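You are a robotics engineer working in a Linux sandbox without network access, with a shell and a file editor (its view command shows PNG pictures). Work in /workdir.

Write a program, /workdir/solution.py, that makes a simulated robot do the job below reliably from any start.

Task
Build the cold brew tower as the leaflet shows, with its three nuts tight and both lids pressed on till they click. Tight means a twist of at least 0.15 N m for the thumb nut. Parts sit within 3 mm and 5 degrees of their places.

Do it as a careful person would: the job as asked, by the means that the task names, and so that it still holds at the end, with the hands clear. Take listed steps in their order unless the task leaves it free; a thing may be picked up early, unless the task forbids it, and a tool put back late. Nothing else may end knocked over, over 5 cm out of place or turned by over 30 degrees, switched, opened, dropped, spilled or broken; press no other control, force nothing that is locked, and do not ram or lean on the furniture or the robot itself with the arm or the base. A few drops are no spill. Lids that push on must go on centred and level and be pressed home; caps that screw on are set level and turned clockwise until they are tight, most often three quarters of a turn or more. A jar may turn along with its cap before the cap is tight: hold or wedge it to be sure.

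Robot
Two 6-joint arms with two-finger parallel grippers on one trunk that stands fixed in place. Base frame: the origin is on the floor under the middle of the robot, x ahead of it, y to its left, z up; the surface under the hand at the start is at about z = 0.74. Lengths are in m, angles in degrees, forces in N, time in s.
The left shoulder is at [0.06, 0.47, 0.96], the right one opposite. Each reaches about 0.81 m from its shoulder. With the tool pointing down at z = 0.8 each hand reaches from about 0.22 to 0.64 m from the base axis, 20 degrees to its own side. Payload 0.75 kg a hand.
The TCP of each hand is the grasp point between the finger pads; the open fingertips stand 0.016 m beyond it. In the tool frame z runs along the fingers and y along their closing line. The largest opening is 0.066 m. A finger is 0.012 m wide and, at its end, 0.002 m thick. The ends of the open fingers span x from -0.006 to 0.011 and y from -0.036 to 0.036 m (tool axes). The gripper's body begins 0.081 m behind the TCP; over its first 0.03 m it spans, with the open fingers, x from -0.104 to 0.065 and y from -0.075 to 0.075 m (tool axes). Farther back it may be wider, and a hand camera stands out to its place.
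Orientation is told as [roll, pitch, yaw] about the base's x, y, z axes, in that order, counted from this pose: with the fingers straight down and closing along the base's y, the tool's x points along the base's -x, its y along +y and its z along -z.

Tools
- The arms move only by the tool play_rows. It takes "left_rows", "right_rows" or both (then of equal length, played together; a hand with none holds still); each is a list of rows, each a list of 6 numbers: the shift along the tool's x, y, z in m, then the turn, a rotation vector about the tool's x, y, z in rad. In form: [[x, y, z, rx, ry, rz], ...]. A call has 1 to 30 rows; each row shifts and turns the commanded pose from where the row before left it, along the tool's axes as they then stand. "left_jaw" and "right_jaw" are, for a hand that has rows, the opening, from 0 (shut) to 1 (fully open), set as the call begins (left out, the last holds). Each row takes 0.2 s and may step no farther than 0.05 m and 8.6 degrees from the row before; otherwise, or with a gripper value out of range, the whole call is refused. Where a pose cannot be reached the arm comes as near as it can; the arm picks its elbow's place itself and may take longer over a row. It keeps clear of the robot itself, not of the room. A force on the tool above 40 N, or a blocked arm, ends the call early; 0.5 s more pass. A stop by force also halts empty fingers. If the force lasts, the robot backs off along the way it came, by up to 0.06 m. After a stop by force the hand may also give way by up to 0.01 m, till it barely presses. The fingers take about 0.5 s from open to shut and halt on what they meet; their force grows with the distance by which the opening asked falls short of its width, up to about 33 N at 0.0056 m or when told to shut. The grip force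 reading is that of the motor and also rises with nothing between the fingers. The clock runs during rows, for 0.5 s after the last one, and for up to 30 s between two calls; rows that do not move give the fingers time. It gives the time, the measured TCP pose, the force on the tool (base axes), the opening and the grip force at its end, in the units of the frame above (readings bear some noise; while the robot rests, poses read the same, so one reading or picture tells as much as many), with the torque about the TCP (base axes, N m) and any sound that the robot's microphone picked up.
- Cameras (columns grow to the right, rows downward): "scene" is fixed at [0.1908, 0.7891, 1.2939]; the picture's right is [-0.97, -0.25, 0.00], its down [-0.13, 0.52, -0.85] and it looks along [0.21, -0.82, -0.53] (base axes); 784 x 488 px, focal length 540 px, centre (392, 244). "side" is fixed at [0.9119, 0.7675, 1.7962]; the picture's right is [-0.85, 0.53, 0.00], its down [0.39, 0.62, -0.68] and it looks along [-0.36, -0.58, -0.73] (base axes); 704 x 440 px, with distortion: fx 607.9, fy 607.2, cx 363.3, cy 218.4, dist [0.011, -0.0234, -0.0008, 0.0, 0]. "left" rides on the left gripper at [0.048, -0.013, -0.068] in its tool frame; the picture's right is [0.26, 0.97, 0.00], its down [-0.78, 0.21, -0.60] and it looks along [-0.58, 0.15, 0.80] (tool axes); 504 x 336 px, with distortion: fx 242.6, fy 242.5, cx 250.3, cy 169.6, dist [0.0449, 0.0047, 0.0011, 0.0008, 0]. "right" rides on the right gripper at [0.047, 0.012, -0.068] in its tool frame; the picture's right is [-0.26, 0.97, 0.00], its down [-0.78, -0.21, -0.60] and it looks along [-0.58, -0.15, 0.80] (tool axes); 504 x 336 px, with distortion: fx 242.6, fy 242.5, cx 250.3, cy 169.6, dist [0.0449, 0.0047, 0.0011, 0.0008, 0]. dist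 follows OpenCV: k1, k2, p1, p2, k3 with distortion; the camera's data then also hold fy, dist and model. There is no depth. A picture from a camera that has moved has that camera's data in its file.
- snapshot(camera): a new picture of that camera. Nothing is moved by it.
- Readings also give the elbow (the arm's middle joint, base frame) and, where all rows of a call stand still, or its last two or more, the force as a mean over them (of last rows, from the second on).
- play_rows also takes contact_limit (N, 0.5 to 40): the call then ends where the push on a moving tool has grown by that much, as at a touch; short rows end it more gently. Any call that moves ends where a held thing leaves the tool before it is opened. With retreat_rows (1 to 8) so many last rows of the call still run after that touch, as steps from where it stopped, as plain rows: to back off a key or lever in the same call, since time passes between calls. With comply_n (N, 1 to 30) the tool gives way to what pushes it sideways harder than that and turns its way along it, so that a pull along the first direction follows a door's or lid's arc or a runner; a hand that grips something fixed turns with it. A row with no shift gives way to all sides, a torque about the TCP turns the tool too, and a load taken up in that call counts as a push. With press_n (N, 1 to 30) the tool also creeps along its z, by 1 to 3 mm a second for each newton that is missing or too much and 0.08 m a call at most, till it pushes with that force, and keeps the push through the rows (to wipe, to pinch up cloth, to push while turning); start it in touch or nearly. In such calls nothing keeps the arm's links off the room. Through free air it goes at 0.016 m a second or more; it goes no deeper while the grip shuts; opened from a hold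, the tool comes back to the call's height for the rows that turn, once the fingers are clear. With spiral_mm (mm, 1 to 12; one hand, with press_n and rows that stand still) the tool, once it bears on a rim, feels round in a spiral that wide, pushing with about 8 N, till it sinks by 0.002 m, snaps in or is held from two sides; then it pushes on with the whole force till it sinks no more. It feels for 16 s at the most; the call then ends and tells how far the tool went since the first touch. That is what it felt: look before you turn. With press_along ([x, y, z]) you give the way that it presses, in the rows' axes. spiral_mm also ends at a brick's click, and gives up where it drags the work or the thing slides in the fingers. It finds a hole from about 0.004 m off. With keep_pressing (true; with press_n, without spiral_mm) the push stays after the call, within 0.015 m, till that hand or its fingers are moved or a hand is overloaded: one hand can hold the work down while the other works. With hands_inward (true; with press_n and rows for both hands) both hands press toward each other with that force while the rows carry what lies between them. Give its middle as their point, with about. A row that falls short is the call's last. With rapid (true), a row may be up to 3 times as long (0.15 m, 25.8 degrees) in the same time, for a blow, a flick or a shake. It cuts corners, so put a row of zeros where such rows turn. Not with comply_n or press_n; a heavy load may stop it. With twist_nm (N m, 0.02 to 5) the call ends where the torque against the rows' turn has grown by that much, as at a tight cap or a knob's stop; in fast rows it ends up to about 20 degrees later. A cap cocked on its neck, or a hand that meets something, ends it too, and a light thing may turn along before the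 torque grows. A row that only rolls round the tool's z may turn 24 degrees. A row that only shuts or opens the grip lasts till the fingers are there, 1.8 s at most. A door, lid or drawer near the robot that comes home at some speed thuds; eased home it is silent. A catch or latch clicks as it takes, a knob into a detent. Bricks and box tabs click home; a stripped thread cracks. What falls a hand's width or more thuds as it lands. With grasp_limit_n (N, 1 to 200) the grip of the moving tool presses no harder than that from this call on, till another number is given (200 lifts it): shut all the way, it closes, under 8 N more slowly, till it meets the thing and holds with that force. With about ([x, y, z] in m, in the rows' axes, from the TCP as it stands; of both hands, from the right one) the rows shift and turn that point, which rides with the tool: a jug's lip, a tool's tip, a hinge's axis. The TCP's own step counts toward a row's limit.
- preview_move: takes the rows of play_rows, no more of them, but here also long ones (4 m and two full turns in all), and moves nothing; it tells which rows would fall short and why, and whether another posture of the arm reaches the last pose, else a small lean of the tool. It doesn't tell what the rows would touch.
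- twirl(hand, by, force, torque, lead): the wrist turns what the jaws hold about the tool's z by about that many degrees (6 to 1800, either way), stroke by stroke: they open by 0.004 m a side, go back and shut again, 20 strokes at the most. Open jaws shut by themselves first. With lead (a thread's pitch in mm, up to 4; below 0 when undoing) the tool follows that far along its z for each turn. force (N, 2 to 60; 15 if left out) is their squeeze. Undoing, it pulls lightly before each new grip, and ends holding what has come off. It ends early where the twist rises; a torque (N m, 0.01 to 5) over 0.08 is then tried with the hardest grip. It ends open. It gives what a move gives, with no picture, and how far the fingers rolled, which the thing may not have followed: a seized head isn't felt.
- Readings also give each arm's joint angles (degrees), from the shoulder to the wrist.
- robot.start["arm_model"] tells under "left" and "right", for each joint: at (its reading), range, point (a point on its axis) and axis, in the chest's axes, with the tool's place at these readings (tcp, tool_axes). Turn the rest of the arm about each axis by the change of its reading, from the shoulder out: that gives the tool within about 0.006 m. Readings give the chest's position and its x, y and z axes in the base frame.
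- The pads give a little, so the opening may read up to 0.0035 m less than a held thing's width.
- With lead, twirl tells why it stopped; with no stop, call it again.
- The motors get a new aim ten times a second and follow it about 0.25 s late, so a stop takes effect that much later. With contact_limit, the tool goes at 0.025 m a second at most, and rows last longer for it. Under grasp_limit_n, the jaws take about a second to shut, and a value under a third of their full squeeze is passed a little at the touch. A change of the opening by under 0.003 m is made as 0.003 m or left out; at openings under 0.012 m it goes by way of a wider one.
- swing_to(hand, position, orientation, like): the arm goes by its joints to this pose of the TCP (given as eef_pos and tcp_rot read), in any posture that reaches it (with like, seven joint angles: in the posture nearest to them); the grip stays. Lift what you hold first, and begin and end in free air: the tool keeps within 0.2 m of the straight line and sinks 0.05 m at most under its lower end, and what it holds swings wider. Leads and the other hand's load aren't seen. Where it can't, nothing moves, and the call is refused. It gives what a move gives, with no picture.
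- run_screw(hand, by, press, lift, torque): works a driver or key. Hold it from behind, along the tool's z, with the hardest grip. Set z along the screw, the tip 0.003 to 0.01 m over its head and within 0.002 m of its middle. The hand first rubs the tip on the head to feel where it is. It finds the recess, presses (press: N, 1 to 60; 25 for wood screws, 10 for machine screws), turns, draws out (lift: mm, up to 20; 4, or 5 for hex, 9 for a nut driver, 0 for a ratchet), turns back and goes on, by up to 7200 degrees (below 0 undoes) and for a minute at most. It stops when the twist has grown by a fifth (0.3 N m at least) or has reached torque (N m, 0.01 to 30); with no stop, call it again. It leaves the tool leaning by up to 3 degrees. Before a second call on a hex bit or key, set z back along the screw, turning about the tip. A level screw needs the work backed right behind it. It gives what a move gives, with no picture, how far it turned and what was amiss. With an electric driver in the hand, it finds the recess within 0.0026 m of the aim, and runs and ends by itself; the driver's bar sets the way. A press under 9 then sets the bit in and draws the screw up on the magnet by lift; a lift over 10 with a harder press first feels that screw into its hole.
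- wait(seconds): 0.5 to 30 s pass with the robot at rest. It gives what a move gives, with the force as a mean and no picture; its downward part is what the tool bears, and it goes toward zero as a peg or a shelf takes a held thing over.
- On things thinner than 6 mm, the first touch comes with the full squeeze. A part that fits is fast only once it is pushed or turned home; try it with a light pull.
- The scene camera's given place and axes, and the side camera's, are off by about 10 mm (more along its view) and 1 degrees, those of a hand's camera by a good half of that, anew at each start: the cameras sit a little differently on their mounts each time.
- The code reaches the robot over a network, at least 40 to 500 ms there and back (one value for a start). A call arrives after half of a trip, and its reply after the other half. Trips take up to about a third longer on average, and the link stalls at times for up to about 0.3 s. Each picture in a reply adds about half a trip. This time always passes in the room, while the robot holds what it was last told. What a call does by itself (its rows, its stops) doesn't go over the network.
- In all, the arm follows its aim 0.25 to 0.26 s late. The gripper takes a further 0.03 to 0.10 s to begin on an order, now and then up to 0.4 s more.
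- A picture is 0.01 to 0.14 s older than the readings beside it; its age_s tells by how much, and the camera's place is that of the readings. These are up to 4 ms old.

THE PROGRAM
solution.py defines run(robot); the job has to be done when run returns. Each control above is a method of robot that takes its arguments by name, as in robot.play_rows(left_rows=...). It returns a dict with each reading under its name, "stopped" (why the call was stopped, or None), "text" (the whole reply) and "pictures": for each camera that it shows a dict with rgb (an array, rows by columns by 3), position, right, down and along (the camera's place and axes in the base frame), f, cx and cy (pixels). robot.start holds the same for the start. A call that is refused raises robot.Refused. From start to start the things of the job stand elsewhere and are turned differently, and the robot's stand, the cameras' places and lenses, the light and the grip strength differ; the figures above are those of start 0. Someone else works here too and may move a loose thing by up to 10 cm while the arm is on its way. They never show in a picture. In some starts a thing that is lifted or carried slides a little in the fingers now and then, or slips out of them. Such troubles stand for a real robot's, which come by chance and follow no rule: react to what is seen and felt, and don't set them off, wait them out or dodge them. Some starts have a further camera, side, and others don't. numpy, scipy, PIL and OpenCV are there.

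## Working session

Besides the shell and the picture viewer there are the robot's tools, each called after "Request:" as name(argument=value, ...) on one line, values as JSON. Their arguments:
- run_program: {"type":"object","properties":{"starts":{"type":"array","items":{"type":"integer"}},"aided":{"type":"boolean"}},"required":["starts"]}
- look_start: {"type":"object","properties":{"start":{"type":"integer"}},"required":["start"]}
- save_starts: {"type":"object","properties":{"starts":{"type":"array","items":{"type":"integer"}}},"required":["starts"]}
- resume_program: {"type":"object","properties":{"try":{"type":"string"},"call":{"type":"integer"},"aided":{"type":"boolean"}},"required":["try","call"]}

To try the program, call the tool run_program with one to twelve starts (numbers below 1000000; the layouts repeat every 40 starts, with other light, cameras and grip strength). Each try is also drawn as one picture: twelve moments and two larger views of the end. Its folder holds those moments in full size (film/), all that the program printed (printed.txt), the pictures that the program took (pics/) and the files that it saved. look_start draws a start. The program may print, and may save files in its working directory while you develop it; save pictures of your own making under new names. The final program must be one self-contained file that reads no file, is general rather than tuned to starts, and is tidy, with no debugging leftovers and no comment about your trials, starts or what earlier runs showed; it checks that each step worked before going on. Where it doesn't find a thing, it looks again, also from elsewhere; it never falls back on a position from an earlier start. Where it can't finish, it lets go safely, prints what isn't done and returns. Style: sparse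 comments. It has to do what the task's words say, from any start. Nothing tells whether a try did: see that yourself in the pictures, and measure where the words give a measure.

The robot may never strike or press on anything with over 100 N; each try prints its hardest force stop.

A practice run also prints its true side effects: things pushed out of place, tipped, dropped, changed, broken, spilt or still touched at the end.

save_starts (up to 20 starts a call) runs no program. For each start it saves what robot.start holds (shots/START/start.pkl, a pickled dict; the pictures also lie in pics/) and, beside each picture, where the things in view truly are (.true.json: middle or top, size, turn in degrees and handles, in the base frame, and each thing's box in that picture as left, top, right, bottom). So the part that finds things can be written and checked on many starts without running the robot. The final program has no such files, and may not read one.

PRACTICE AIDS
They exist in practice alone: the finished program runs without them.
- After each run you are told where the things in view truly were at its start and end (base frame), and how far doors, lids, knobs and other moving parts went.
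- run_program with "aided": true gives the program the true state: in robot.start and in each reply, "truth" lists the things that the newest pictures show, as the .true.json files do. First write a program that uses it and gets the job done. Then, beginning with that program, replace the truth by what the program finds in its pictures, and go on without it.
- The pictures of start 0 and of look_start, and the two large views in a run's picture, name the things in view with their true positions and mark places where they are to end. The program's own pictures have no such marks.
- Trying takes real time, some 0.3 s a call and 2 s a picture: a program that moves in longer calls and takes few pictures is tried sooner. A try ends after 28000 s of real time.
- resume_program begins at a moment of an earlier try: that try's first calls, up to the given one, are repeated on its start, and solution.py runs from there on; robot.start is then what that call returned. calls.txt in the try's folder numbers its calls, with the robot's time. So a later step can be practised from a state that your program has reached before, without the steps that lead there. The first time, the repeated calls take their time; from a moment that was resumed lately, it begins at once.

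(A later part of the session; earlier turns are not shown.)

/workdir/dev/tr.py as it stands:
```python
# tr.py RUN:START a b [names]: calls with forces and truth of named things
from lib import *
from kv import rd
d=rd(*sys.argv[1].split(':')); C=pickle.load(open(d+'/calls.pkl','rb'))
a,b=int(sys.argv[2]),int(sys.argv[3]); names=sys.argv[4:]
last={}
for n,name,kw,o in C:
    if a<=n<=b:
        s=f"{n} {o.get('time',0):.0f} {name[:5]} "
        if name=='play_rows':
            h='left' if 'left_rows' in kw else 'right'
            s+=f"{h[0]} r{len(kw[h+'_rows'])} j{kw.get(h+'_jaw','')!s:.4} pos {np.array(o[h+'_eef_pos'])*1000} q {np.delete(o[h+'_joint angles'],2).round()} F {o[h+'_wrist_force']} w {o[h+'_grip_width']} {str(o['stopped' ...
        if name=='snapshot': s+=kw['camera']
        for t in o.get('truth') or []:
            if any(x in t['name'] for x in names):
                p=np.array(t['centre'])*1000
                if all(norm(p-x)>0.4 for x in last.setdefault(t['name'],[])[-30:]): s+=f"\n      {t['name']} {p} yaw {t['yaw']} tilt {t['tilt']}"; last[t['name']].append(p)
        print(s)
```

Request:
resume_program(try="021_start4", call=1003, aided=true)

```text
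start 4: the program ran to its end; ended at 2455 s after 284 calls; force stops 0; side effects: none; picture: runs/023_start4/film.png
truly, at the start (base frame, m): tower base middle [0.48, 0.044, 0.858], turned -99.0 degrees; bamboo sleeve middle [0.561, 0.463, 0.792], turned 92.0 degrees; bamboo sleeve middle [0.562, 0.413, 0.792], turned 92.0 degrees; bamboo sleeve middle [0.564, 0.363, 0.792], turned 92.0 degrees; bamboo sleeve middle [0.566, 0.313, 0.792], turned 92.0 degrees; bamboo sleeve middle [0.567, 0.263, 0.792], turned 92.0 degrees; bamboo sleeve middle [0.569, 0.213, 0.792], turned 92.0 degrees; round shelf middle [0.355, 0.41, 0.759], turned -88.0 degrees; round shelf middle [0.36, 0.253, 0.759], turned -88.0 degrees; cork coaster middle [0.344, -0.188, 0.751], turned -17.0 degrees; coffee beaker middle [0.67, -0.275, 0.77], turned 149.0 degrees; narrow brew cup middle [0.56, -0.125, 0.777], turned 15.0 degrees; filter disc middle [0.57, -0.373, 0.776], turned 67.0 degrees; wide water tank middle [0.45, -0.447, 0.776], turned -68.0 degrees; drip needle middle [0.45, -0.364, 0.789], turned 90.0 degrees; thumb nut middle [0.482, 0.416, 0.754], turned 92.0 degrees
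truly, at the end (base frame, m): tower base middle [0.34, -0.017, 0.858], turned -89.0 degrees; bamboo sleeve middle [0.314, -0.064, 0.91], turned -63.0 degrees; bamboo sleeve middle [0.313, 0.031, 0.91], turned -54.0 degrees; bamboo sleeve middle [0.396, -0.016, 0.91], turned -92.0 degrees; bamboo sleeve middle [0.314, -0.065, 0.807], turned 9.0 degrees; bamboo sleeve middle [0.312, 0.031, 0.807], turned 3.0 degrees; bamboo sleeve middle [0.396, -0.016, 0.807], turned -47.0 degrees; round shelf middle [0.341, -0.017, 0.962], turned 31.0 degrees; round shelf middle [0.341, -0.017, 0.859], turned -89.0 degrees; cork coaster middle [0.341, -0.016, 0.762], turned 23.0 degrees; coffee beaker middle [0.342, -0.015, 0.795], turned -138.0 degrees; narrow brew cup middle [0.342, -0.016, 0.875], turned 42.0 degrees; filter disc middle [0.343, -0.015, 0.897], turned -111.0 degrees; wide water tank middle [0.45, -0.447, 0.776], turned -68.0 degrees; drip needle middle [0.45, -0.364, 0.789], turned 90.0 degrees; thumb nut middle [0.482, 0.416, 0.754], turned 92.0 degrees
[1287 2455 2076] real 2076 cpu 26
```

```bash
cd /workdir; cat runs/023_start4/say.txt | cut -c1-260
```

```text
[1003 1849 0] CHECKPOINT 13
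[1003 1849 0] ===== nut
[1010 1867 14] inspect nut 1.1 [ 0.27 -0.44 -2.07] [353.68 125.11 736.4 ]
[1010 1867 16] plan nut left 0.88 (0.0, 20, array([-43.,  46.,  81., -16.,  67., 139.]))
[1014 1873 21] last look 0.88 83 0.85 [0.24 0.31 0.2 ]
[1021 1882 27] grip 24.1 [-0.05 -0.17 -0.13]
[1023 1884 31] in hand 1 0.83 72 pad [-0.69  0.13  2.94] foot [-0.76  0.1   2.96] [-0.2  -0.81  0.07] 24.1
[1023 1884 31] bring 0.7 [[-60.0, 42.0, 39.0, 11.0, 84.0, -36.0], [-60.0, 41.0, 44.0, 11.0, 80.0, -37.0]]
[1027 1894 42] in hand 1 0.74 60 pad [-0.02 -0.02 -0.37] foot [ 0.09  0.02 -0.39] [ 0.23  1.11 -0.08] 24.1
[1036 1915 68] in hand 1 0.8 70 pad [0.07 0.04 0.  ] foot [ 0.09  0.05 -0.  ] [ 0.09  0.22 -0.03] 24.1
[1036 1915 68] tower 0.76 404 [ 0.1  -0.63  0.6 ] [-0.04  0.01  0.04] 0.43 [('l', np.float64(1.0)), ('r', np.float64(0.3)), ('r', np.float64(0.5))]
[1036 1915 68] mate 0.67 24 [-0.32 -0.21 -0.38]
[1036 1915 68] against 0.71 37 [ 0.59 -0.03 -0.21] [-0.09  0.29  0.03]
[1036 1915 68] off [ 1.57  1.44 14.53] 0.7 0.68
[1043 1923 82] probed [-0.32  0.17  7.18] [ 0.18 -1.16 -0.49] [ 4.  -8.2  3.5]
[1049 1935 153] in hand 1 0.78 66 pad [-0.1  -0.04 -0.06] foot [-0.13 -0.04 -0.05] [ 0.06 -0.32 -0.03] 24.1
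[1049 1935 154] tower 0.76 340 [ 0.7   0.12 -0.21] [ 0.05 -0.03 -0.32] 0.44 [('l', np.float64(1.2)), ('r', np.float64(0.4)), ('r', np.float64(0.2))]
[1049 1935 154] mate 0.0 0 [0. 0. 0.]
[1049 1935 154] against 0.69 35 [ 2.11  0.2  -0.34] [-0.03  0.35  0.01]
[1049 1935 154] in? [ 2.7  -1.03  0.41]
[1056 1948 174] in hand 1 0.82 67 pad [-0.   -0.    0.02] foot [-0.06 -0.02  0.03] [-0.05 -0.58  0.02] 24.1
[1056 1948 174] tower 0.77 417 [ 1.64  0.02 -0.45] [-0.05  0.06  0.55] 0.45 [('l', np.float64(0.9)), ('r', np.float64(0.3)), ('r', np.float64(0.7))]
[1056 1948 175] mate 0.72 26 [ 0.1  -0.19 -0.07]
[1056 1948 175] against 0.58 29 [ 1.66  0.38 -0.52] [-0.1   0.07  0.04]
[1056 1948 175] off [ 2.51 -0.42 13.2 ] 0.8 0.68
[1063 1957 190] probed [-1.22  0.43  6.36] [-0.12  0.69 -3.64] [ 2.7 -5.1 -2.6]
[1069 1970 265] in hand 1 0.75 60 pad [-0.1  -0.04 -0.13] foot [-0.04 -0.04 -0.15] [-0.05  0.51  0.02] 23.9
[1069 1970 265] tower 0.76 339 [ 1.97  0.77 -0.6 ] [ 0.06  0.02 -0.24] 0.5 [('l', np.float64(0.9)), ('r', np.float64(0.8)), ('r', np.float64(0.2))]
[1069 1970 265] mate 0.0 0 [0. 0. 0.]
[1069 1970 265] against 0.71 35 [ 1.91 -0.07 -0.44] [ 0.06  0.31 -0.02]
[1069 1970 265] in? [ 1.24 -2.    0.64]
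[1070 1972 275] lower -2 [0.23 0.07 1.36] [  5.9 -10.5   1.7]
[1070 1972 275] start thread 90
[1080 1991 315] tower 0.73 228 [ 1.12 -0.58 -0.45] [-0.04  0.05  0.3 ] 0.51 [('r', np.float64(0.6)), ('l', np.float64(0.9))]
[1080 1991 315] CHECK nut 0.86 95 [ 0.25  0.72 -0.78] [-0.1  -0.71]
[1081 1996 318] screw right 8 160 hold 1.0
[1087 2006 327] tower 0.59 358 [ 1.46  0.3  -1.19] [-0.08 -0.01  0.76] 0.47 [('l', np.float64(1.0))]
[1089 2010 334] post left 16.7
[1092 2016 359] tower 0.88 106 [-0.7  -1.13  1.6 ] [ 0.03 -0.08 -0.86] 0.41 [('r', np.float64(0.2))]
[1099 2034 453] turn 155 of 155 False h 231.7 tz 0.116 23.5 [1.1 1.4 0.6] 
[1108 2059 590] turn 155 of 155 False h 231.5 tz 0.125 23.4 [4.1 5.9 2.5] 
[1116 2076 696] turn 155 of 155 False h 231.0 tz 0.087 23.2 [-5.2 -9.6 -1. ] 
[1125 2098 817] turn 155 of 155 False h 230.5 tz 0.101 23.5 [-0.9 -1.8 -0.3] 
[1134 2119 954] turn 155 of 155 False h 229.8 tz 0.092 23.7 [-4.5 -6.1  0.5] 
[1143 2141 1040] turn 155 of 155 False h 229.6 tz 0.083 23.9 [-3.8 -4.   0.3] 
[1152 2164 1131] turn 155 of 155 False h 229.3 tz 0.049 23.9 [-5.4 -6.8 -0.4] 
[1161 2185 1215] turn 155 of 155 False h 228.9 tz 0.114 23.7 [-5.6 -6.5  0.2] 
[1170 2209 1320] turn 155 of 155 False h 228.6 tz 0.095 23.4 [-2.1 -5.8  0. ] 
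[1179 2232 1421] turn 155 of 155 False h 228.1 tz 0.061 23.4 [-3.6 -5.4 -0.4] 
[1188 2255 1513] turn 155 of 155 False h 227.8 tz 0.111 23.5 [2.2 4.5 8.8] 
[1197 2278 1618] turn 155 of 155 False h 227.3 tz 0.101 23.4 [1.7 2.7 2.7] 
[1206 2299 1722] turn 155 of 155 False h 226.8 tz 0.08 23.5 [-5.5 -8.1  0.6] 
[1214 2317 1803] ODD play_rows {'stopped': 'stopped in row 13 (right hand): the torque grew by the amount asked; the commanded pose is now the measured one', 'stopped in row 13 (right hand)': 'the torque grew by the amount asked; the commanded pose is now the 
[1214 2317 1803] turn 130 of 155 True h 226.2 tz -0.167 23.4 [ 0.2  1.4 -0.3] 
[1222 2332 1870] ODD play_rows {'stopped': 'stopped in row 5 (right hand): the torque grew by the amount asked; the commanded pose is now the measured one', 'stopped in row 5 (right hand)': 'the torque grew by the amount asked; the commanded pose is now the me
[1222 2332 1870] turn 18 of 155 True h 225.9 tz -0.072 23.5 [-6.7 -6.6 -5. ] 
[1236 2355 1919] tower 0.43 167 [ 4.82 -0.8   0.43] [-0.01  0.14 -1.91] 0.52 [('r', np.float64(0.8))]
[1236 2355 1919] TROUBLE Trouble("the tower isn't where it was")
[1244 2379 1933] tower 0.8 1241 [ 6.15  0.27 -0.92] [-0.08  0.03  3.65] 0.4 [('l', np.float64(1.3)), ('r', np.float64(2.6))]
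[1244 2379 1934] tower 0.8 1238 [-0.06  0.01  0.01] [ 0.    0.02 -0.  ] 0.42 [('l', np.float64(0.1)), ('r', np.float64(0.1))]
[1244 2379 1934] tower 0.8 1236 [ 0. -0. -0.] [-0.    0.    0.02] 0.42 [('l', np.float64(0.0)), ('r', np.float64(0.0))]
[1246 2388 1939] screw right 12 135 hold 1.01
[1251 2397 1944] tower 0.61 393 [-1.    0.51 -0.8 ] [-0.1  -0.09  0.51] 0.32 [('l', np.float64(0.2))]
[1254 2402 1949] post left 16.7
[1257 2408 1973] tower 0.77 95 [-4.6  -2.78 -0.64] [ 0.06 -0.08 -1.56] 0.25 [('r', np.float64(2.1))]
[1264 2418 2012] ODD play_rows {'stopped': 'stopped in row 3 (right hand): the torque grew by the amount asked; the commanded pose is now the measured one', 'stopped in row 3 (right hand)': 'the torque grew by the amount asked; the commanded pose is now the me
[1264 2418 2012] turn 5 of 130 True h 227.9 tz -0.245 23.5 [-6.5 -6.3  1.9] 
[1271 2425 2041] ODD play_rows {'stopped': 'stopped in row 3 (right hand): the torque grew by the amount asked; the commanded pose is now the measured one', 'stopped in row 3 (right hand)': 'the torque grew by the amount asked; the commanded pose is now the me
[1271 2425 2041] turn 9 of 130 True h 228.0 tz -0.162 23.5 [-6.1 -6.1 -0.1] 
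[1285 2446 2072] tower 0.59 230 [6.24 2.61 1.01] [0.06 0.13 0.91] 0.4 [('l', np.float64(1.1)), ('r', np.float64(0.9))]
[1285 2446 2072] CHECK nut 0.74 82 [-0.28 -0.21 -1.25] [-0.44 -0.43]
[1285 2446 2072] CHECKPOINT end
[1287 2455 2076] real 2076 cpu 26
```

```bash
cd /workdir/dev; export OMP_NUM_THREADS=1; python3 tr.py 23:4 1092 1126 base | cut -c1-200; python3 tr.py 23:4 1204 1240 base | cut -c1-200; tail -5 ../runs/023_start4/calls.txt | cut -c1-300
```

```text
1092 0 snaps right
      tower base [335. -16. 858.] yaw -93.0 tilt 0
1093 2018 play_ r r7 j pos [390.3 -20.7 995.7] q [53. 38. 45.  3. 89.  6.] F [7.3, 8.5, 2.2] w 0.0398 
1094 2023 play_ r r20 j pos [389.9 -19.2 998.2] q [ 50.  47.  29.  12. 102. -75.] F [2.0, 3.7, 2.2] w 0.0398 
1095 0 snaps right
1096 2024 play_ r r2 j pos [390.4 -21.3 998.3] q [ 50.  47.  29.  12. 102. -75.] F [7.7, 9.3, 1.4] w 0.0398 
1097 2025 play_ r r1 j0.0 pos [390.2 -22.  998.3] q [ 50.  46.  30.  12. 102. -75.] F [7.6, 9.5, 2.7] w 0.0237 
      tower base [336. -17. 858.] yaw -92.0 tilt 0
1098 2030 play_ r r18 j pos [390.6 -21.8 996.1] q [52. 38. 46.  4. 88.  3.] F [3.3, 4.8, 0.0] w 0.0235 
1099 2034 play_ r r18 j pos [390.9 -23.2 994.3] q [ 55.  46.  30.  -4. 102.  82.] F [1.1, 1.4, 0.6] w 0.0235 
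1100 2035 play_ r r1 j0.60 pos [390.9 -23.2 994.1] q [ 55.  46.  30.  -4. 102.  82.] F [0.5, 1.1, 1.3] w 0.0395 
1101 2040 play_ r r19 j pos [392.9 -21.7 994. ] q [52. 38. 45.  4. 88. -1.] F [5.7, 8.3, 1.6] w 0.0395 
1102 2044 play_ r r19 j pos [391.4 -19.3 999.2] q [ 50.  47.  28.  12. 102. -75.] F [1.6, 2.4, 1.4] w 0.0395 
1103 0 snaps right
1104 2045 play_ r r2 j pos [ 392.1  -20.4 1001.4] q [ 50.  47.  28.  12. 103. -75.] F [5.6, 7.9, 2.0] w 0.0395 
1105 2046 play_ r r2 j pos [392.  -21.6 995.3] q [ 50.  48.  29.  11. 102. -75.] F [-0.1, 0.4, 0.7] w 0.0395 
1106 2047 play_ r r1 j0.0 pos [391.6 -22.4 994.3] q [ 50.  47.  29.  12. 102. -75.] F [-7.7, -8.2, -1.0] w 0.0234 
      tower base [337. -17. 858.] yaw -91.0 tilt 0
1107 2055 play_ r r18 j pos [391.9 -21.4 992.6] q [52. 39. 45.  4. 89.  3.] F [5.2, 5.7, 0.2] w 0.0232 
      tower base [338. -17. 858.] yaw -91.0 tilt 0
1108 2059 play_ r r18 j pos [391.7 -22.3 990.9] q [ 55.  47.  30.  -4. 102.  82.] F [4.1, 5.9, 2.5] w 0.0234 
      tower base [338. -18. 858.] yaw -91.0 tilt 0
1109 2060 play_ r r1 j0.60 pos [391.2 -24.8 993.2] q [ 55.  47.  29.  -4. 103.  82.] F [-4.3, -5.8, -1.3] w 0.0403 
1110 2064 play_ r r19 j pos [393.5 -22.5 997.2] q [52. 38. 45.  4. 89. -1.] F [-3.7, -5.9, -2.7] w 0.0403 
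1111 2068 play_ r r19 j pos [391.3 -19.6 999.4] q [ 50.  48.  27.  12. 103. -75.] F [-6.7, -7.2, -3.2] w 0.0403 
1112 0 snaps right
1113 2070 play_ r r2 j pos [ 391.6  -19.2 1000. ] q [ 50.  48.  27.  12. 103. -75.] F [4.8, 5.9, 1.4] w 0.0403 
1114 2071 play_ r r2 j pos [391.7 -20.5 988.5] q [ 50.  48.  29.  12. 102. -75.] F [-0.4, -0.8, 0.4] w 0.0403 
1115 2072 play_ r r1 j0.0 pos [391.5 -21.  988.7] q [ 50.  48.  29.  12. 102. -75.] F [-2.6, -2.9, -0.5] w 0.0234 
1116 2076 play_ r r21 j pos [391.7 -22.7 985.8] q [ 55.  49.  27.  -4. 104.  82.] F [-5.2, -9.6, -1.0] w 0.0232 
1117 2077 play_ r r1 j0.60 pos [392.8 -23.4 990.3] q [ 55.  49.  26.  -4. 105.  82.] F [-4.6, -6.1, -2.7] w 0.0403 
1118 2082 play_ r r19 j pos [395.3 -22.4 994.1] q [52. 39. 44.  4. 89. -1.] F [-3.4, -3.2, -1.4] w 0.0403 
1119 2086 play_ r r19 j pos [393.  -20.1 997. ] q [ 49.  49.  26.  12. 104. -75.] F [-7.3, -7.9, -2.2] w 0.0403 
1120 0 snaps right
1121 2087 play_ r r2 j pos [391.9 -21.3 995.5] q [ 49.  47.  29.  12. 102. -76.] F [8.2, 9.2, 2.1] w 0.0403 
1122 2088 play_ r r2 j pos [392.7 -20.9 996.2] q [ 49.  48.  27.  12. 104. -75.] F [-7.2, -7.2, -2.7] w 0.0403 
1123 2089 play_ r r1 j0.0 pos [392.9 -20.5 996.3] q [ 49.  48.  27.  12. 104. -75.] F [3.8, 4.5, 7.4] w 0.0237 
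1124 2093 play_ r r18 j pos [392.4 -21.3 994.1] q [52. 38. 45.  4. 88.  3.] F [5.1, 7.1, 3.3] w 0.0237 
1125 2098 play_ r r18 j pos [392.7 -22.8 992.1] q [ 55.  47.  29.  -4. 102.  82.] F [-0.9, -1.8, -0.3] w 0.0235 
1126 2098 play_ r r1 j0.60 pos [392.2 -23.4 991.9] q [ 55.  47.  29.  -4. 103.  82.] F [-4.6, -5.6, -1.1] w 0.0395 
1204 2290 play_ r r1 j0.0 pos [393.3 -20.2 991.9] q [ 49.  48.  29.  12. 102. -76.] F [3.1, 3.3, 5.6] w 0.0237 
      tower base [339. -17. 858.] yaw -90.0 tilt 0
1205 2295 play_ r r18 j pos [393.6 -20.2 989.9] q [52. 38. 46.  4. 87.  3.] F [5.4, 7.5, 3.2] w 0.0237 
1206 2299 play_ r r18 j pos [393.3 -21.5 987.9] q [ 55.  47.  31.  -4. 100.  82.] F [-5.5, -8.1, 0.6] w 0.0235 
1207 2300 play_ r r1 j0.60 pos [393.1 -22.  987.2] q [ 55.  47.  31.  -4. 101.  82.] F [0.6, 1.2, 0.6] w 0.0395 
1208 2305 play_ r r23 j pos [393.9 -19.  992.2] q [ 49.  48.  29.  12. 101. -76.] F [-4.5, -5.5, -1.1] w 0.0395 
1209 0 snaps right
1210 2306 play_ r r2 j pos [394.  -19.1 991.7] q [ 49.  48.  28.  12. 102. -75.] F [-7.0, -8.3, -3.0] w 0.0395 
1211 2307 play_ r r2 j pos [395.2 -18.4 991.6] q [ 49.  48.  28.  12. 102. -75.] F [1.8, 2.5, 2.1] w 0.0395 
1212 2308 play_ r r1 j0.0 pos [393.9 -18.8 991.6] q [ 49.  48.  28.  12. 102. -75.] F [-4.4, -5.8, 0.1] w 0.0238 
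      tower base [340. -17. 858.] yaw -89.0 tilt 0
1213 2312 play_ r r18 j pos [393.8 -19.8 989. ] q [52. 39. 46.  4. 88.  2.] F [5.9, 7.9, 2.3] w 0.0238 
1214 2317 play_ r r18 j pos [394.  -20.8 987.5] q [54. 43. 38. -3. 94. 57.] F [0.2, 1.4, -0.3] w 0.0234 stopped in row 13 (right hand): the torque grew by the amoun
1215 2319 play_ r r1 j0.60 pos [394.  -20.1 986.6] q [54. 43. 39. -3. 94. 57.] F [4.2, 5.6, 2.4] w 0.0405 
1216 2323 play_ r r16 j pos [395.8 -19.3 987.3] q [ 51.  40.  43.   6.  90. -15.] F [-3.8, -2.4, 0.5] w 0.0405 
1217 2326 play_ r r16 j pos [395.4 -18.  988.6] q [ 49.  50.  25.  12. 104. -76.] F [3.7, 4.0, 3.5] w 0.0405 
1218 0 snaps right
1219 2328 play_ r r2 j pos [394.4 -19.2 988.8] q [ 49.  49.  27.  12. 102. -76.] F [6.5, 6.7, 0.6] w 0.0405 
1220 2328 play_ r r2 j pos [393.6 -19.7 989.2] q [ 49.  49.  27.  12. 103. -75.] F [-3.0, -5.4, 0.2] w 0.0405 
1221 2329 play_ r r1 j0.0 pos [393.7 -19.3 989.2] q [ 49.  49.  27.  12. 103. -75.] F [5.1, 3.9, 8.3] w 0.0235 
1222 2332 play_ r r18 j pos [392.5 -18.  988.9] q [ 50.  45.  34.  10.  98. -58.] F [-6.7, -6.6, -5.0] w 0.0235 stopped in row 5 (right hand): the torque grew by the amount
1223 2333 play_ r r1 j0.60 pos [392.  -17.6 989.1] q [ 50.  45.  34.  11.  98. -58.] F [-1.6, -2.0, -0.8] w 0.0405 
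1224 2337 play_ r r18 j pos [395.5 -20.1 987. ] q [52. 40. 44.  3. 89.  6.] F [0.6, 0.3, -1.2] w 0.0405 
1225 2339 play_ r r6 j pos [ 393.9  -20.  1013.9] q [52. 41. 36.  4. 95.  5.] F [-4.9, -5.8, -1.9] w 0.0405 
1226 2340 play_ l r1 j0.54 pos [308.4  34.9 809.7] q [ 54.  39. 126. -18. -59.   3.] F [-0.6, 0.6, 1.1] w 0.0356 
1227 2342 play_ l r8 j pos [292.7  80.  822.5] q [ 51.  34. 136. -20. -64.   1.] F [1.1, -2.7, -4.0] w 0.0356 
1228 2343 play_ l r1 j1.0 pos [293.   80.3 823.5] q [ 51.  34. 136. -20. -65.   1.] F [0.7, -2.7, -3.4] w 0.0657 
1229 2347 play_ l r9 j pos [ 297.    83.1 1004.1] q [ 51.  -2. 135. -35. -31.  24.] F [0.1, 0.5, -4.2] w 0.0657 
1230 2349 play_ l r6 j pos [ 344.8   59.4 1008.4] q [ 55.   2. 121. -17.  -5.  13.] F [-2.3, 4.3, 0.6] w 0.0657 
1231 2350 swing 
1232 0 snaps left
1233 2351 play_ r r1 j1.0 pos [ 394.4  -19.7 1013.6] q [52. 41. 36.  4. 95.  5.] F [-3.7, -3.8, -0.8] w 0.0659 
1234 2352 swing 
1235 2355 play_ r r8 j pos [ 361.   -53.3 1050.9] q [51. 15. 76. 10. 66.  2.] F [3.6, 5.9, 1.4] w 0.0659 
1236 0 snaps right
1237 2360 play_ l r20 j pos [ 327.1  530.5 1100.2] q [-12. -23. 106.  -1.  86.  -2.] F [-1.0, -1.3, -3.1] w 0.0657 
1238 2364 play_ r r18 j pos [ 334.8 -519.5 1103.8] q [-13. -22. 105.   4.  86.   1.] F [3.6, 0.0, 3.0] w 0.0659 
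1239 2368 play_ l r17 j pos [268.  226.  980.9] q [ 28. -18. 134.  48.  52. -82.] F [0.6, -0.3, 3.3] w 0.0657 
1240 0 snaps left
1283 2443.4 s swing_to
1284 2445.6 s play_rows
1285 2445.7 s snapshot
1286 2450.6 s play_rows
1287 2454.8 s play_rows
```

Request:
run_program(starts=[53,54,55,56,57,58,59,60,61,62], aided=true)

```text
start 53: the program ran to its end; ended at 1976 s after 1059 calls; force stops 0; side effects: tower shelf is still touched; picture: runs/024_start53/film.png
truly, at the start (base frame, m): tower base middle [0.481, -0.117, 0.858], turned 155.0 degrees; bamboo sleeve middle [0.606, 0.31, 0.792], turned 89.0 degrees; bamboo sleeve middle [0.605, 0.26, 0.792], turned 89.0 degrees; bamboo sleeve middle [0.604, 0.21, 0.792], turned 89.0 degrees; bamboo sleeve middle [0.603, 0.16, 0.792], turned 89.0 degrees; bamboo sleeve middle [0.602, 0.11, 0.792], turned 89.0 degrees; bamboo sleeve middle [0.601, 0.06, 0.792], turned 89.0 degrees; round shelf middle [0.398, 0.269, 0.759], turned -91.0 degrees; round shelf middle [0.395, 0.111, 0.759], turned -91.0 degrees; cork coaster middle [0.349, -0.351, 0.751], turned -122.0 degrees; coffee beaker middle [0.597, -0.33, 0.775], turned 90.0 degrees; narrow brew cup middle [0.722, -0.394, 0.772], turned -7.0 degrees; filter disc middle [0.434, -0.404, 0.776], turned 91.0 degrees; wide water tank middle [0.565, -0.611, 0.776], turned 161.0 degrees; drip needle middle [0.497, -0.529, 0.789], turned 90.0 degrees; thumb nut middle [0.525, 0.267, 0.754], turned 89.0 degrees
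truly, at the end (base frame, m): tower base middle [0.367, -0.059, 0.858], turned 151.0 degrees; bamboo sleeve middle [0.34, -0.106, 0.91], turned -24.0 degrees; bamboo sleeve middle [0.338, -0.012, 0.91], turned 38.0 degrees; bamboo sleeve middle [0.421, -0.057, 0.91], turned 41.0 degrees; bamboo sleeve middle [0.341, -0.107, 0.807], turned 49.0 degrees; bamboo sleeve middle [0.339, -0.011, 0.807], turned -10.0 degrees; bamboo sleeve middle [0.422, -0.057, 0.807], turned 4.0 degrees; round shelf middle [0.367, -0.058, 0.991], turned 32.0 degrees; round shelf middle [0.367, -0.059, 0.859], turned 31.0 degrees; cork coaster middle [0.367, -0.058, 0.762], turned 102.0 degrees; coffee beaker middle [0.367, -0.058, 0.795], turned 151.0 degrees; narrow brew cup middle [0.368, -0.059, 0.875], turned 41.0 degrees; filter disc middle [0.368, -0.06, 0.897], turned -94.0 degrees; wide water tank middle [0.565, -0.611, 0.776], turned 161.0 degrees; drip needle middle [0.498, -0.529, 0.789], turned 90.0 degrees; thumb nut middle [0.525, 0.267, 0.754], turned 89.0 degrees
ack'): raise KeyboardInterrupt('dev cap')
                                                                                                                                                                                                    ^^^^^^^^^^^^^^^^^^^^^^^^^^^^^^^^^^
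KeyboardInterrupt: dev cap

[1059 1975 2008] real 2008 cpu 207

start 54: the program ran to its end; ended at 1249 s after 691 calls; force stops 0; side effects: tower shelf is still touched; picture: runs/024_start54/film.png
truly, at the start (base frame, m): tower base middle [0.391, -0.173, 0.858], turned -158.0 degrees; bamboo sleeve middle [0.565, 0.25, 0.792], turned 90.0 degrees; bamboo sleeve middle [0.565, 0.2, 0.792], turned 90.0 degrees; bamboo sleeve middle [0.565, 0.15, 0.792], turned 90.0 degrees; bamboo sleeve middle [0.565, 0.1, 0.792], turned 90.0 degrees; bamboo sleeve middle [0.565, 0.05, 0.792], turned 90.0 degrees; bamboo sleeve middle [0.565, 0.0, 0.792], turned 90.0 degrees; round shelf middle [0.358, 0.204, 0.759], turned -90.0 degrees; round shelf middle [0.358, 0.046, 0.759], turned -90.0 degrees; cork coaster middle [0.361, -0.382, 0.751], turned 138.0 degrees; coffee beaker middle [0.571, -0.365, 0.775], turned -151.0 degrees; narrow brew cup middle [0.547, -0.445, 0.777], turned 51.0 degrees; filter disc middle [0.46, -0.436, 0.776], turned -23.0 degrees; wide water tank middle [0.461, -0.657, 0.776], turned -107.0 degrees; drip needle middle [0.446, -0.559, 0.789], turned 90.0 degrees; thumb nut middle [0.485, 0.205, 0.754], turned 90.0 degrees
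truly, at the end (base frame, m): tower base middle [0.334, -0.126, 0.858], turned 156.0 degrees; bamboo sleeve middle [0.565, 0.25, 0.792], turned 90.0 degrees; bamboo sleeve middle [0.565, 0.2, 0.792], turned 90.0 degrees; bamboo sleeve middle [0.565, 0.15, 0.792], turned 90.0 degrees; bamboo sleeve middle [0.312, -0.177, 0.807], turned 42.0 degrees; bamboo sleeve middle [0.302, -0.081, 0.807], turned 75.0 degrees; bamboo sleeve middle [0.388, -0.121, 0.807], turned 167.0 degrees; round shelf middle [0.358, 0.204, 0.759], turned -90.0 degrees; round shelf middle [0.334, -0.126, 0.987], turned 156.0 degrees; cork coaster middle [0.334, -0.126, 0.762], turned -122.0 degrees; coffee beaker middle [0.335, -0.126, 0.795], turned -55.0 degrees; narrow brew cup middle [0.547, -0.445, 0.777], turned 51.0 degrees; filter disc middle [0.46, -0.436, 0.776], turned -23.0 degrees; wide water tank middle [0.461, -0.657, 0.776], turned -107.0 degrees; drip needle middle [0.446, -0.559, 0.789], turned 90.0 degrees; thumb nut middle [0.485, 0.205, 0.754], turned 90.0 degrees
ack'): raise KeyboardInterrupt('dev cap')
                                                                                                                                                                                                    ^^^^^^^^^^^^^^^^^^^^^^^^^^^^^^^^^^
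KeyboardInterrupt: dev cap

[691 1247 1324] real 1324 cpu 153

start 55: the program ran to its end; ended at 3623 s after 1575 calls; force stops 0; side effects: none; picture: runs/024_start55/film.png
truly, at the start (base frame, m): tower base middle [0.506, -0.053, 0.858], turned -13.0 degrees; bamboo sleeve middle [0.61, 0.361, 0.792], turned 91.0 degrees; bamboo sleeve middle [0.611, 0.311, 0.792], turned 91.0 degrees; bamboo sleeve middle [0.611, 0.261, 0.792], turned 91.0 degrees; bamboo sleeve middle [0.612, 0.211, 0.792], turned 91.0 degrees; bamboo sleeve middle [0.612, 0.161, 0.792], turned 91.0 degrees; bamboo sleeve middle [0.613, 0.111, 0.792], turned 91.0 degrees; round shelf middle [0.404, 0.313, 0.759], turned -89.0 degrees; round shelf middle [0.405, 0.155, 0.759], turned -89.0 degrees; cork coaster middle [0.36, -0.278, 0.751], turned -99.0 degrees; coffee beaker middle [0.701, -0.341, 0.77], turned -6.0 degrees; narrow brew cup middle [0.565, -0.391, 0.777], turned 110.0 degrees; filter disc middle [0.449, -0.423, 0.776], turned 138.0 degrees; wide water tank middle [0.621, -0.559, 0.776], turned -155.0 degrees; drip needle middle [0.496, -0.446, 0.789], turned 92.0 degrees; thumb nut middle [0.531, 0.315, 0.754], turned 91.0 degrees
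truly, at the end (base frame, m): tower base middle [0.37, -0.08, 0.858], turned 25.0 degrees; bamboo sleeve middle [0.338, -0.124, 0.91], turned 133.0 degrees; bamboo sleeve middle [0.347, -0.03, 0.91], turned 18.0 degrees; bamboo sleeve middle [0.425, -0.085, 0.91], turned -22.0 degrees; bamboo sleeve middle [0.338, -0.125, 0.807], turned 38.0 degrees; bamboo sleeve middle [0.347, -0.029, 0.807], turned 15.0 degrees; bamboo sleeve middle [0.425, -0.084, 0.807], turned -18.0 degrees; round shelf middle [0.37, -0.079, 0.962], turned 24.0 degrees; round shelf middle [0.37, -0.08, 0.859], turned 25.0 degrees; cork coaster middle [0.371, -0.078, 0.762], turned 92.0 degrees; coffee beaker middle [0.372, -0.078, 0.795], turned -71.0 degrees; narrow brew cup middle [0.37, -0.078, 0.875], turned -135.0 degrees; filter disc middle [0.369, -0.079, 0.897], turned -88.0 degrees; wide water tank middle [0.621, -0.559, 0.776], turned -155.0 degrees; drip needle middle [0.497, -0.446, 0.789], turned 92.0 degrees; thumb nut middle [0.531, 0.315, 0.754], turned 91.0 degrees
ack'): raise KeyboardInterrupt('dev cap')
                                                                                                                                                                                                    ^^^^^^^^^^^^^^^^^^^^^^^^^^^^^^^^^^
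KeyboardInterrupt: dev cap

[1575 3622 4952] real 4952 cpu 311

start 56: the program ran to its end; ended at 1992 s after 1072 calls; force stops 0; side effects: none; picture: runs/024_start56/film.png
truly, at the start (base frame, m): tower base middle [0.424, -0.058, 0.858], turned 131.0 degrees; bamboo sleeve middle [0.544, 0.387, 0.792], turned 93.0 degrees; bamboo sleeve middle [0.547, 0.337, 0.792], turned 93.0 degrees; bamboo sleeve middle [0.55, 0.287, 0.792], turned 93.0 degrees; bamboo sleeve middle [0.553, 0.237, 0.792], turned 93.0 degrees; bamboo sleeve middle [0.556, 0.187, 0.792], turned 93.0 degrees; bamboo sleeve middle [0.559, 0.137, 0.792], turned 93.0 degrees; round shelf middle [0.34, 0.328, 0.759], turned -87.0 degrees; round shelf middle [0.35, 0.171, 0.759], turned -87.0 degrees; cork coaster middle [0.343, -0.284, 0.751], turned -135.0 degrees; coffee beaker middle [0.564, -0.279, 0.775], turned -75.0 degrees; narrow brew cup middle [0.65, -0.43, 0.772], turned 4.0 degrees; filter disc middle [0.484, -0.565, 0.771], turned -151.0 degrees; wide water tank middle [0.569, -0.542, 0.776], turned -121.0 degrees; drip needle middle [0.45, -0.464, 0.789], turned 90.0 degrees; thumb nut middle [0.467, 0.337, 0.754], turned 93.0 degrees
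truly, at the end (base frame, m): tower base middle [0.332, -0.018, 0.858], turned 149.0 degrees; bamboo sleeve middle [0.544, 0.387, 0.792], turned 93.0 degrees; bamboo sleeve middle [0.547, 0.337, 0.792], turned 93.0 degrees; bamboo sleeve middle [0.55, 0.287, 0.792], turned 93.0 degrees; bamboo sleeve middle [0.304, -0.066, 0.807], turned 17.0 degrees; bamboo sleeve middle [0.306, 0.03, 0.807], turned -47.0 degrees; bamboo sleeve middle [0.387, -0.02, 0.807], turned -29.0 degrees; round shelf middle [0.34, 0.328, 0.759], turned -87.0 degrees; round shelf middle [0.331, -0.018, 0.962], turned -91.0 degrees; cork coaster middle [0.332, -0.019, 0.762], turned 47.0 degrees; coffee beaker middle [0.331, -0.02, 0.795], turned -31.0 degrees; narrow brew cup middle [0.65, -0.43, 0.772], turned 4.0 degrees; filter disc middle [0.484, -0.565, 0.771], turned -151.0 degrees; wide water tank middle [0.569, -0.542, 0.776], turned -121.0 degrees; drip needle middle [0.45, -0.463, 0.789], turned 90.0 degrees; thumb nut middle [0.467, 0.337, 0.754], turned 93.0 degrees
ack'): raise KeyboardInterrupt('dev cap')
                                                                                                                                                                                                    ^^^^^^^^^^^^^^^^^^^^^^^^^^^^^^^^^^
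KeyboardInterrupt: dev cap

[1072 1992 2029] real 2029 cpu 243

start 57: the program ran to its end; ended at 1361 s after 686 calls; force stops 0; side effects: none; picture: runs/024_start57/film.png
truly, at the start (base frame, m): tower base middle [0.439, -0.027, 0.858], turned 116.0 degrees; bamboo sleeve middle [0.615, 0.415, 0.792], turned 88.0 degrees; bamboo sleeve middle [0.612, 0.365, 0.792], turned 88.0 degrees; bamboo sleeve middle [0.61, 0.315, 0.792], turned 88.0 degrees; bamboo sleeve middle [0.608, 0.265, 0.792], turned 88.0 degrees; bamboo sleeve middle [0.606, 0.215, 0.792], turned 88.0 degrees; bamboo sleeve middle [0.604, 0.165, 0.792], turned 88.0 degrees; round shelf middle [0.406, 0.378, 0.759], turned -92.0 degrees; round shelf middle [0.399, 0.22, 0.759], turned -92.0 degrees; cork coaster middle [0.331, -0.218, 0.751], turned -155.0 degrees; coffee beaker middle [0.578, -0.257, 0.775], turned 86.0 degrees; narrow brew cup middle [0.711, -0.296, 0.772], turned -118.0 degrees; filter disc middle [0.496, -0.311, 0.776], turned 25.0 degrees; wide water tank middle [0.592, -0.397, 0.781], turned -167.0 degrees; drip needle middle [0.483, -0.424, 0.789], turned 90.0 degrees; thumb nut middle [0.533, 0.373, 0.754], turned 88.0 degrees
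truly, at the end (base frame, m): tower base middle [0.365, -0.018, 0.858], turned 145.0 degrees; bamboo sleeve middle [0.615, 0.415, 0.792], turned 88.0 degrees; bamboo sleeve middle [0.612, 0.365, 0.792], turned 88.0 degrees; bamboo sleeve middle [0.61, 0.315, 0.792], turned 88.0 degrees; bamboo sleeve middle [0.608, 0.265, 0.792], turned 88.0 degrees; bamboo sleeve middle [0.606, 0.215, 0.792], turned 88.0 degrees; bamboo sleeve middle [0.604, 0.165, 0.792], turned 88.0 degrees; round shelf middle [0.406, 0.378, 0.759], turned -92.0 degrees; round shelf middle [0.399, 0.22, 0.759], turned -92.0 degrees; cork coaster middle [0.389, -0.06, 0.766], turned 20.0 degrees; coffee beaker middle [0.578, -0.257, 0.775], turned 86.0 degrees; narrow brew cup middle [0.711, -0.296, 0.772], turned -118.0 degrees; filter disc middle [0.496, -0.311, 0.776], turned 25.0 degrees; wide water tank middle [0.592, -0.397, 0.781], turned -167.0 degrees; drip needle middle [0.483, -0.424, 0.789], turned 90.0 degrees; thumb nut middle [0.533, 0.373, 0.754], turned 88.0 degrees
ack'): raise KeyboardInterrupt('dev cap')
                                                                                                                                                                                                    ^^^^^^^^^^^^^^^^^^^^^^^^^^^^^^^^^^
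KeyboardInterrupt: dev cap

[686 1361 1156] real 1156 cpu 157

start 58: the program ran to its end; ended at 1990 s after 1062 calls; force stops 0; side effects: none; picture: runs/024_start58/film.png
truly, at the start (base frame, m): tower base middle [0.558, -0.072, 0.858], turned -109.0 degrees; bamboo sleeve middle [0.61, 0.362, 0.792], turned 90.0 degrees; bamboo sleeve middle [0.611, 0.312, 0.792], turned 90.0 degrees; bamboo sleeve middle [0.611, 0.262, 0.792], turned 90.0 degrees; bamboo sleeve middle [0.611, 0.212, 0.792], turned 90.0 degrees; bamboo sleeve middle [0.612, 0.162, 0.792], turned 90.0 degrees; bamboo sleeve middle [0.612, 0.112, 0.792], turned 90.0 degrees; round shelf middle [0.404, 0.315, 0.759], turned -90.0 degrees; round shelf middle [0.405, 0.157, 0.759], turned -90.0 degrees; cork coaster middle [0.395, -0.285, 0.751], turned -3.0 degrees; coffee beaker middle [0.599, -0.251, 0.775], turned -101.0 degrees; narrow brew cup middle [0.562, -0.378, 0.777], turned 149.0 degrees; filter disc middle [0.474, -0.256, 0.776], turned -144.0 degrees; wide water tank middle [0.476, -0.36, 0.781], turned -95.0 degrees; drip needle middle [0.5, -0.464, 0.789], turned 90.0 degrees; thumb nut middle [0.531, 0.317, 0.754], turned 90.0 degrees
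truly, at the end (base frame, m): tower base middle [0.367, -0.019, 0.858], turned -88.0 degrees; bamboo sleeve middle [0.61, 0.362, 0.792], turned 90.0 degrees; bamboo sleeve middle [0.611, 0.312, 0.792], turned 90.0 degrees; bamboo sleeve middle [0.611, 0.262, 0.792], turned 90.0 degrees; bamboo sleeve middle [0.611, 0.212, 0.792], turned 90.0 degrees; bamboo sleeve middle [0.612, 0.162, 0.792], turned 90.0 degrees; bamboo sleeve middle [0.487, -0.056, 0.749], turned -97.0 degrees; round shelf middle [0.404, 0.315, 0.759], turned -90.0 degrees; round shelf middle [0.405, 0.157, 0.759], turned -90.0 degrees; cork coaster middle [0.368, -0.018, 0.762], turned -175.0 degrees; coffee beaker middle [0.368, -0.016, 0.795], turned 27.0 degrees; narrow brew cup middle [0.562, -0.378, 0.777], turned 149.0 degrees; filter disc middle [0.474, -0.256, 0.776], turned -144.0 degrees; wide water tank middle [0.476, -0.36, 0.781], turned -95.0 degrees; drip needle middle [0.5, -0.464, 0.789], turned 90.0 degrees; thumb nut middle [0.531, 0.317, 0.754], turned 90.0 degrees
ack'): raise KeyboardInterrupt('dev cap')
                                                                                                                                                                                                    ^^^^^^^^^^^^^^^^^^^^^^^^^^^^^^^^^^
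KeyboardInterrupt: dev cap

[1062 1990 1914] real 1913 cpu 265

start 59: the program ran to its end; ended at 1626 s after 767 calls; force stops 0; side effects: none; picture: runs/024_start59/film.png
truly, at the start (base frame, m): tower base middle [0.394, 0.056, 0.858], turned -82.0 degrees; bamboo sleeve middle [0.567, 0.466, 0.792], turned 86.0 degrees; bamboo sleeve middle [0.563, 0.416, 0.792], turned 86.0 degrees; bamboo sleeve middle [0.559, 0.367, 0.792], turned 86.0 degrees; bamboo sleeve middle [0.556, 0.317, 0.792], turned 86.0 degrees; bamboo sleeve middle [0.552, 0.267, 0.792], turned 86.0 degrees; bamboo sleeve middle [0.548, 0.217, 0.792], turned 86.0 degrees; round shelf middle [0.357, 0.436, 0.759], turned -94.0 degrees; round shelf middle [0.345, 0.278, 0.759], turned -94.0 degrees; cork coaster middle [0.36, -0.167, 0.751], turned -157.0 degrees; coffee beaker middle [0.517, -0.172, 0.775], turned -157.0 degrees; narrow brew cup middle [0.513, -0.253, 0.777], turned -135.0 degrees; filter disc middle [0.413, -0.303, 0.776], turned -129.0 degrees; wide water tank middle [0.587, -0.437, 0.776], turned -98.0 degrees; drip needle middle [0.451, -0.365, 0.789], turned 93.0 degrees; thumb nut middle [0.484, 0.427, 0.754], turned 86.0 degrees
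truly, at the end (base frame, m): tower base middle [0.336, -0.019, 0.858], turned -85.0 degrees; bamboo sleeve middle [0.567, 0.468, 0.792], turned 86.0 degrees; bamboo sleeve middle [0.564, 0.418, 0.792], turned 86.0 degrees; bamboo sleeve middle [0.56, 0.368, 0.792], turned 86.0 degrees; bamboo sleeve middle [0.313, -0.07, 0.807], turned -23.0 degrees; bamboo sleeve middle [0.305, 0.026, 0.807], turned 75.0 degrees; bamboo sleeve middle [0.391, -0.015, 0.807], turned -62.0 degrees; round shelf middle [0.357, 0.436, 0.759], turned -94.0 degrees; round shelf middle [0.467, 0.07, 0.744], turned -15.0 degrees; cork coaster middle [0.337, -0.02, 0.762], turned -126.0 degrees; coffee beaker middle [0.338, -0.021, 0.795], turned -78.0 degrees; narrow brew cup middle [0.513, -0.253, 0.777], turned -135.0 degrees; filter disc middle [0.413, -0.303, 0.776], turned -129.0 degrees; wide water tank middle [0.587, -0.437, 0.776], turned -98.0 degrees; drip needle middle [0.451, -0.365, 0.789], turned 93.0 degrees; thumb nut middle [0.484, 0.428, 0.754], turned 86.0 degrees
ack'): raise KeyboardInterrupt('dev cap')
                                                                                                                                                                                                    ^^^^^^^^^^^^^^^^^^^^^^^^^^^^^^^^^^
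KeyboardInterrupt: dev cap

[767 1626 1696] real 1696 cpu 201

start 60: the program ran to its end; ended at 4323 s after 1999 calls; force stops 0; side effects: none; picture: runs/024_start60/film.png
truly, at the start (base frame, m): tower base middle [0.57, 0.004, 0.858], turned -109.0 degrees; bamboo sleeve middle [0.605, 0.405, 0.792], turned 87.0 degrees; bamboo sleeve middle [0.603, 0.355, 0.792], turned 87.0 degrees; bamboo sleeve middle [0.601, 0.305, 0.792], turned 87.0 degrees; bamboo sleeve middle [0.599, 0.255, 0.792], turned 87.0 degrees; bamboo sleeve middle [0.596, 0.205, 0.792], turned 87.0 degrees; bamboo sleeve middle [0.594, 0.155, 0.792], turned 87.0 degrees; round shelf middle [0.396, 0.368, 0.759], turned -93.0 degrees; round shelf middle [0.389, 0.21, 0.759], turned -93.0 degrees; cork coaster middle [0.402, -0.188, 0.751], turned 167.0 degrees; coffee beaker middle [0.565, -0.225, 0.775], turned -18.0 degrees; narrow brew cup middle [0.727, -0.271, 0.772], turned 108.0 degrees; filter disc middle [0.426, -0.303, 0.776], turned -69.0 degrees; wide water tank middle [0.684, -0.512, 0.776], turned 113.0 degrees; drip needle middle [0.479, -0.402, 0.789], turned 90.0 degrees; thumb nut middle [0.523, 0.363, 0.754], turned 87.0 degrees
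truly, at the end (base frame, m): tower base middle [0.362, -0.015, 0.858], turned -86.0 degrees; bamboo sleeve middle [0.337, -0.064, 0.91], turned -132.0 degrees; bamboo sleeve middle [0.331, 0.031, 0.91], turned -23.0 degrees; bamboo sleeve middle [0.416, -0.011, 0.91], turned 13.0 degrees; bamboo sleeve middle [0.338, -0.064, 0.807], turned 20.0 degrees; bamboo sleeve middle [0.331, 0.032, 0.807], turned -22.0 degrees; bamboo sleeve middle [0.416, -0.011, 0.807], turned -28.0 degrees; round shelf middle [0.362, -0.014, 0.962], turned 33.0 degrees; round shelf middle [0.362, -0.014, 0.859], turned 34.0 degrees; cork coaster middle [0.363, -0.015, 0.762], turned -105.0 degrees; coffee beaker middle [0.364, -0.016, 0.795], turned 40.0 degrees; narrow brew cup middle [0.362, -0.014, 0.875], turned 156.0 degrees; filter disc middle [0.363, -0.014, 0.897], turned -157.0 degrees; wide water tank middle [0.361, -0.014, 0.986], turned 169.0 degrees; drip needle middle [0.36, -0.014, 1.0], turned -154.0 degrees; thumb nut middle [0.337, -0.064, 0.975], turned -110.0 degrees
The tower is built.
[1999 4322 7854] real 7854 cpu 375

start 61: the program ran to its end; ended at 3096 s after 1388 calls; force stops 0; side effects: tower post is still touched; picture: runs/024_start61/film.png
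truly, at the start (base frame, m): tower base middle [0.454, -0.082, 0.858], turned -79.0 degrees; bamboo sleeve middle [0.547, 0.38, 0.792], turned 93.0 degrees; bamboo sleeve middle [0.549, 0.33, 0.792], turned 93.0 degrees; bamboo sleeve middle [0.552, 0.28, 0.792], turned 93.0 degrees; bamboo sleeve middle [0.555, 0.23, 0.792], turned 93.0 degrees; bamboo sleeve middle [0.558, 0.18, 0.792], turned 93.0 degrees; bamboo sleeve middle [0.56, 0.13, 0.792], turned 93.0 degrees; round shelf middle [0.343, 0.323, 0.759], turned -87.0 degrees; round shelf middle [0.351, 0.165, 0.759], turned -87.0 degrees; cork coaster middle [0.315, -0.28, 0.751], turned 8.0 degrees; coffee beaker middle [0.529, -0.275, 0.775], turned -178.0 degrees; narrow brew cup middle [0.576, -0.388, 0.777], turned -175.0 degrees; filter disc middle [0.392, -0.301, 0.776], turned -22.0 degrees; wide water tank middle [0.552, -0.553, 0.776], turned 94.0 degrees; drip needle middle [0.446, -0.458, 0.789], turned 91.0 degrees; thumb nut middle [0.469, 0.331, 0.754], turned 93.0 degrees
truly, at the end (base frame, m): tower base middle [0.341, -0.063, 0.858], turned -86.0 degrees; bamboo sleeve middle [0.317, -0.112, 0.91], turned 146.0 degrees; bamboo sleeve middle [0.312, -0.017, 0.91], turned -61.0 degrees; bamboo sleeve middle [0.397, -0.059, 0.91], turned -27.0 degrees; bamboo sleeve middle [0.317, -0.112, 0.807], turned 19.0 degrees; bamboo sleeve middle [0.311, -0.016, 0.807], turned 56.0 degrees; bamboo sleeve middle [0.397, -0.059, 0.807], turned -25.0 degrees; round shelf middle [0.342, -0.063, 0.962], turned 34.0 degrees; round shelf middle [0.342, -0.062, 0.859], turned 154.0 degrees; cork coaster middle [0.342, -0.063, 0.762], turned -146.0 degrees; coffee beaker middle [0.343, -0.062, 0.795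], turned -73.0 degrees; narrow brew cup middle [0.342, -0.062, 0.875], turned -57.0 degrees; filter disc middle [0.343, -0.062, 0.897], turned -108.0 degrees; wide water tank middle [0.552, -0.553, 0.776], turned 94.0 degrees; drip needle middle [0.446, -0.458, 0.789], turned 91.0 degrees; thumb nut middle [0.469, 0.331, 0.754], turned 93.0 degrees
ack'): raise KeyboardInterrupt('dev cap')
                                                                                                                                                                                                    ^^^^^^^^^^^^^^^^^^^^^^^^^^^^^^^^^^
KeyboardInterrupt: dev cap

[1388 3096 4253] real 4253 cpu 301

start 62: the program ran to its end; ended at 1957 s after 919 calls; force stops 0; side effects: none; picture: runs/024_start62/film.png
truly, at the start (base frame, m): tower base middle [0.485, -0.068, 0.858], turned -16.0 degrees; bamboo sleeve middle [0.554, 0.357, 0.792], turned 89.0 degrees; bamboo sleeve middle [0.553, 0.307, 0.792], turned 89.0 degrees; bamboo sleeve middle [0.553, 0.257, 0.792], turned 89.0 degrees; bamboo sleeve middle [0.552, 0.207, 0.792], turned 89.0 degrees; bamboo sleeve middle [0.552, 0.157, 0.792], turned 89.0 degrees; bamboo sleeve middle [0.551, 0.107, 0.792], turned 89.0 degrees; round shelf middle [0.346, 0.314, 0.759], turned -91.0 degrees; round shelf middle [0.345, 0.156, 0.759], turned -91.0 degrees; cork coaster middle [0.311, -0.307, 0.751], turned -8.0 degrees; coffee beaker middle [0.683, -0.321, 0.77], turned 91.0 degrees; narrow brew cup middle [0.559, -0.272, 0.777], turned 123.0 degrees; filter disc middle [0.397, -0.259, 0.776], turned 171.0 degrees; wide water tank middle [0.566, -0.461, 0.781], turned 127.0 degrees; drip needle middle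 [0.445, -0.477, 0.789], turned 89.0 degrees; thumb nut middle [0.473, 0.313, 0.754], turned 89.0 degrees
truly, at the end (base frame, m): tower base middle [0.348, -0.019, 0.858], turned 29.0 degrees; bamboo sleeve middle [0.554, 0.357, 0.792], turned 89.0 degrees; bamboo sleeve middle [0.553, 0.307, 0.792], turned 89.0 degrees; bamboo sleeve middle [0.553, 0.257, 0.792], turned 89.0 degrees; bamboo sleeve middle [0.552, 0.207, 0.792], turned 89.0 degrees; bamboo sleeve middle [0.552, 0.157, 0.792], turned 89.0 degrees; bamboo sleeve middle [0.451, 0.03, 0.756], turned -26.0 degrees; round shelf middle [0.346, 0.314, 0.759], turned -91.0 degrees; round shelf middle [0.345, 0.156, 0.759], turned -91.0 degrees; cork coaster middle [0.348, -0.018, 0.762], turned 51.0 degrees; coffee beaker middle [0.349, -0.018, 0.795], turned 24.0 degrees; narrow brew cup middle [0.559, -0.272, 0.777], turned 123.0 degrees; filter disc middle [0.397, -0.259, 0.776], turned 171.0 degrees; wide water tank middle [0.566, -0.461, 0.781], turned 127.0 degrees; drip needle middle [0.445, -0.477, 0.789], turned 89.0 degrees; thumb nut middle [0.473, 0.313, 0.754], turned 89.0 degrees
ack'): raise KeyboardInterrupt('dev cap')
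                                                                                                                                                                                                    ^^^^^^^^^^^^^^^^^^^^^^^^^^^^^^^^^^
KeyboardInterrupt: dev cap

[919 1956 1781] real 1781 cpu 240
```

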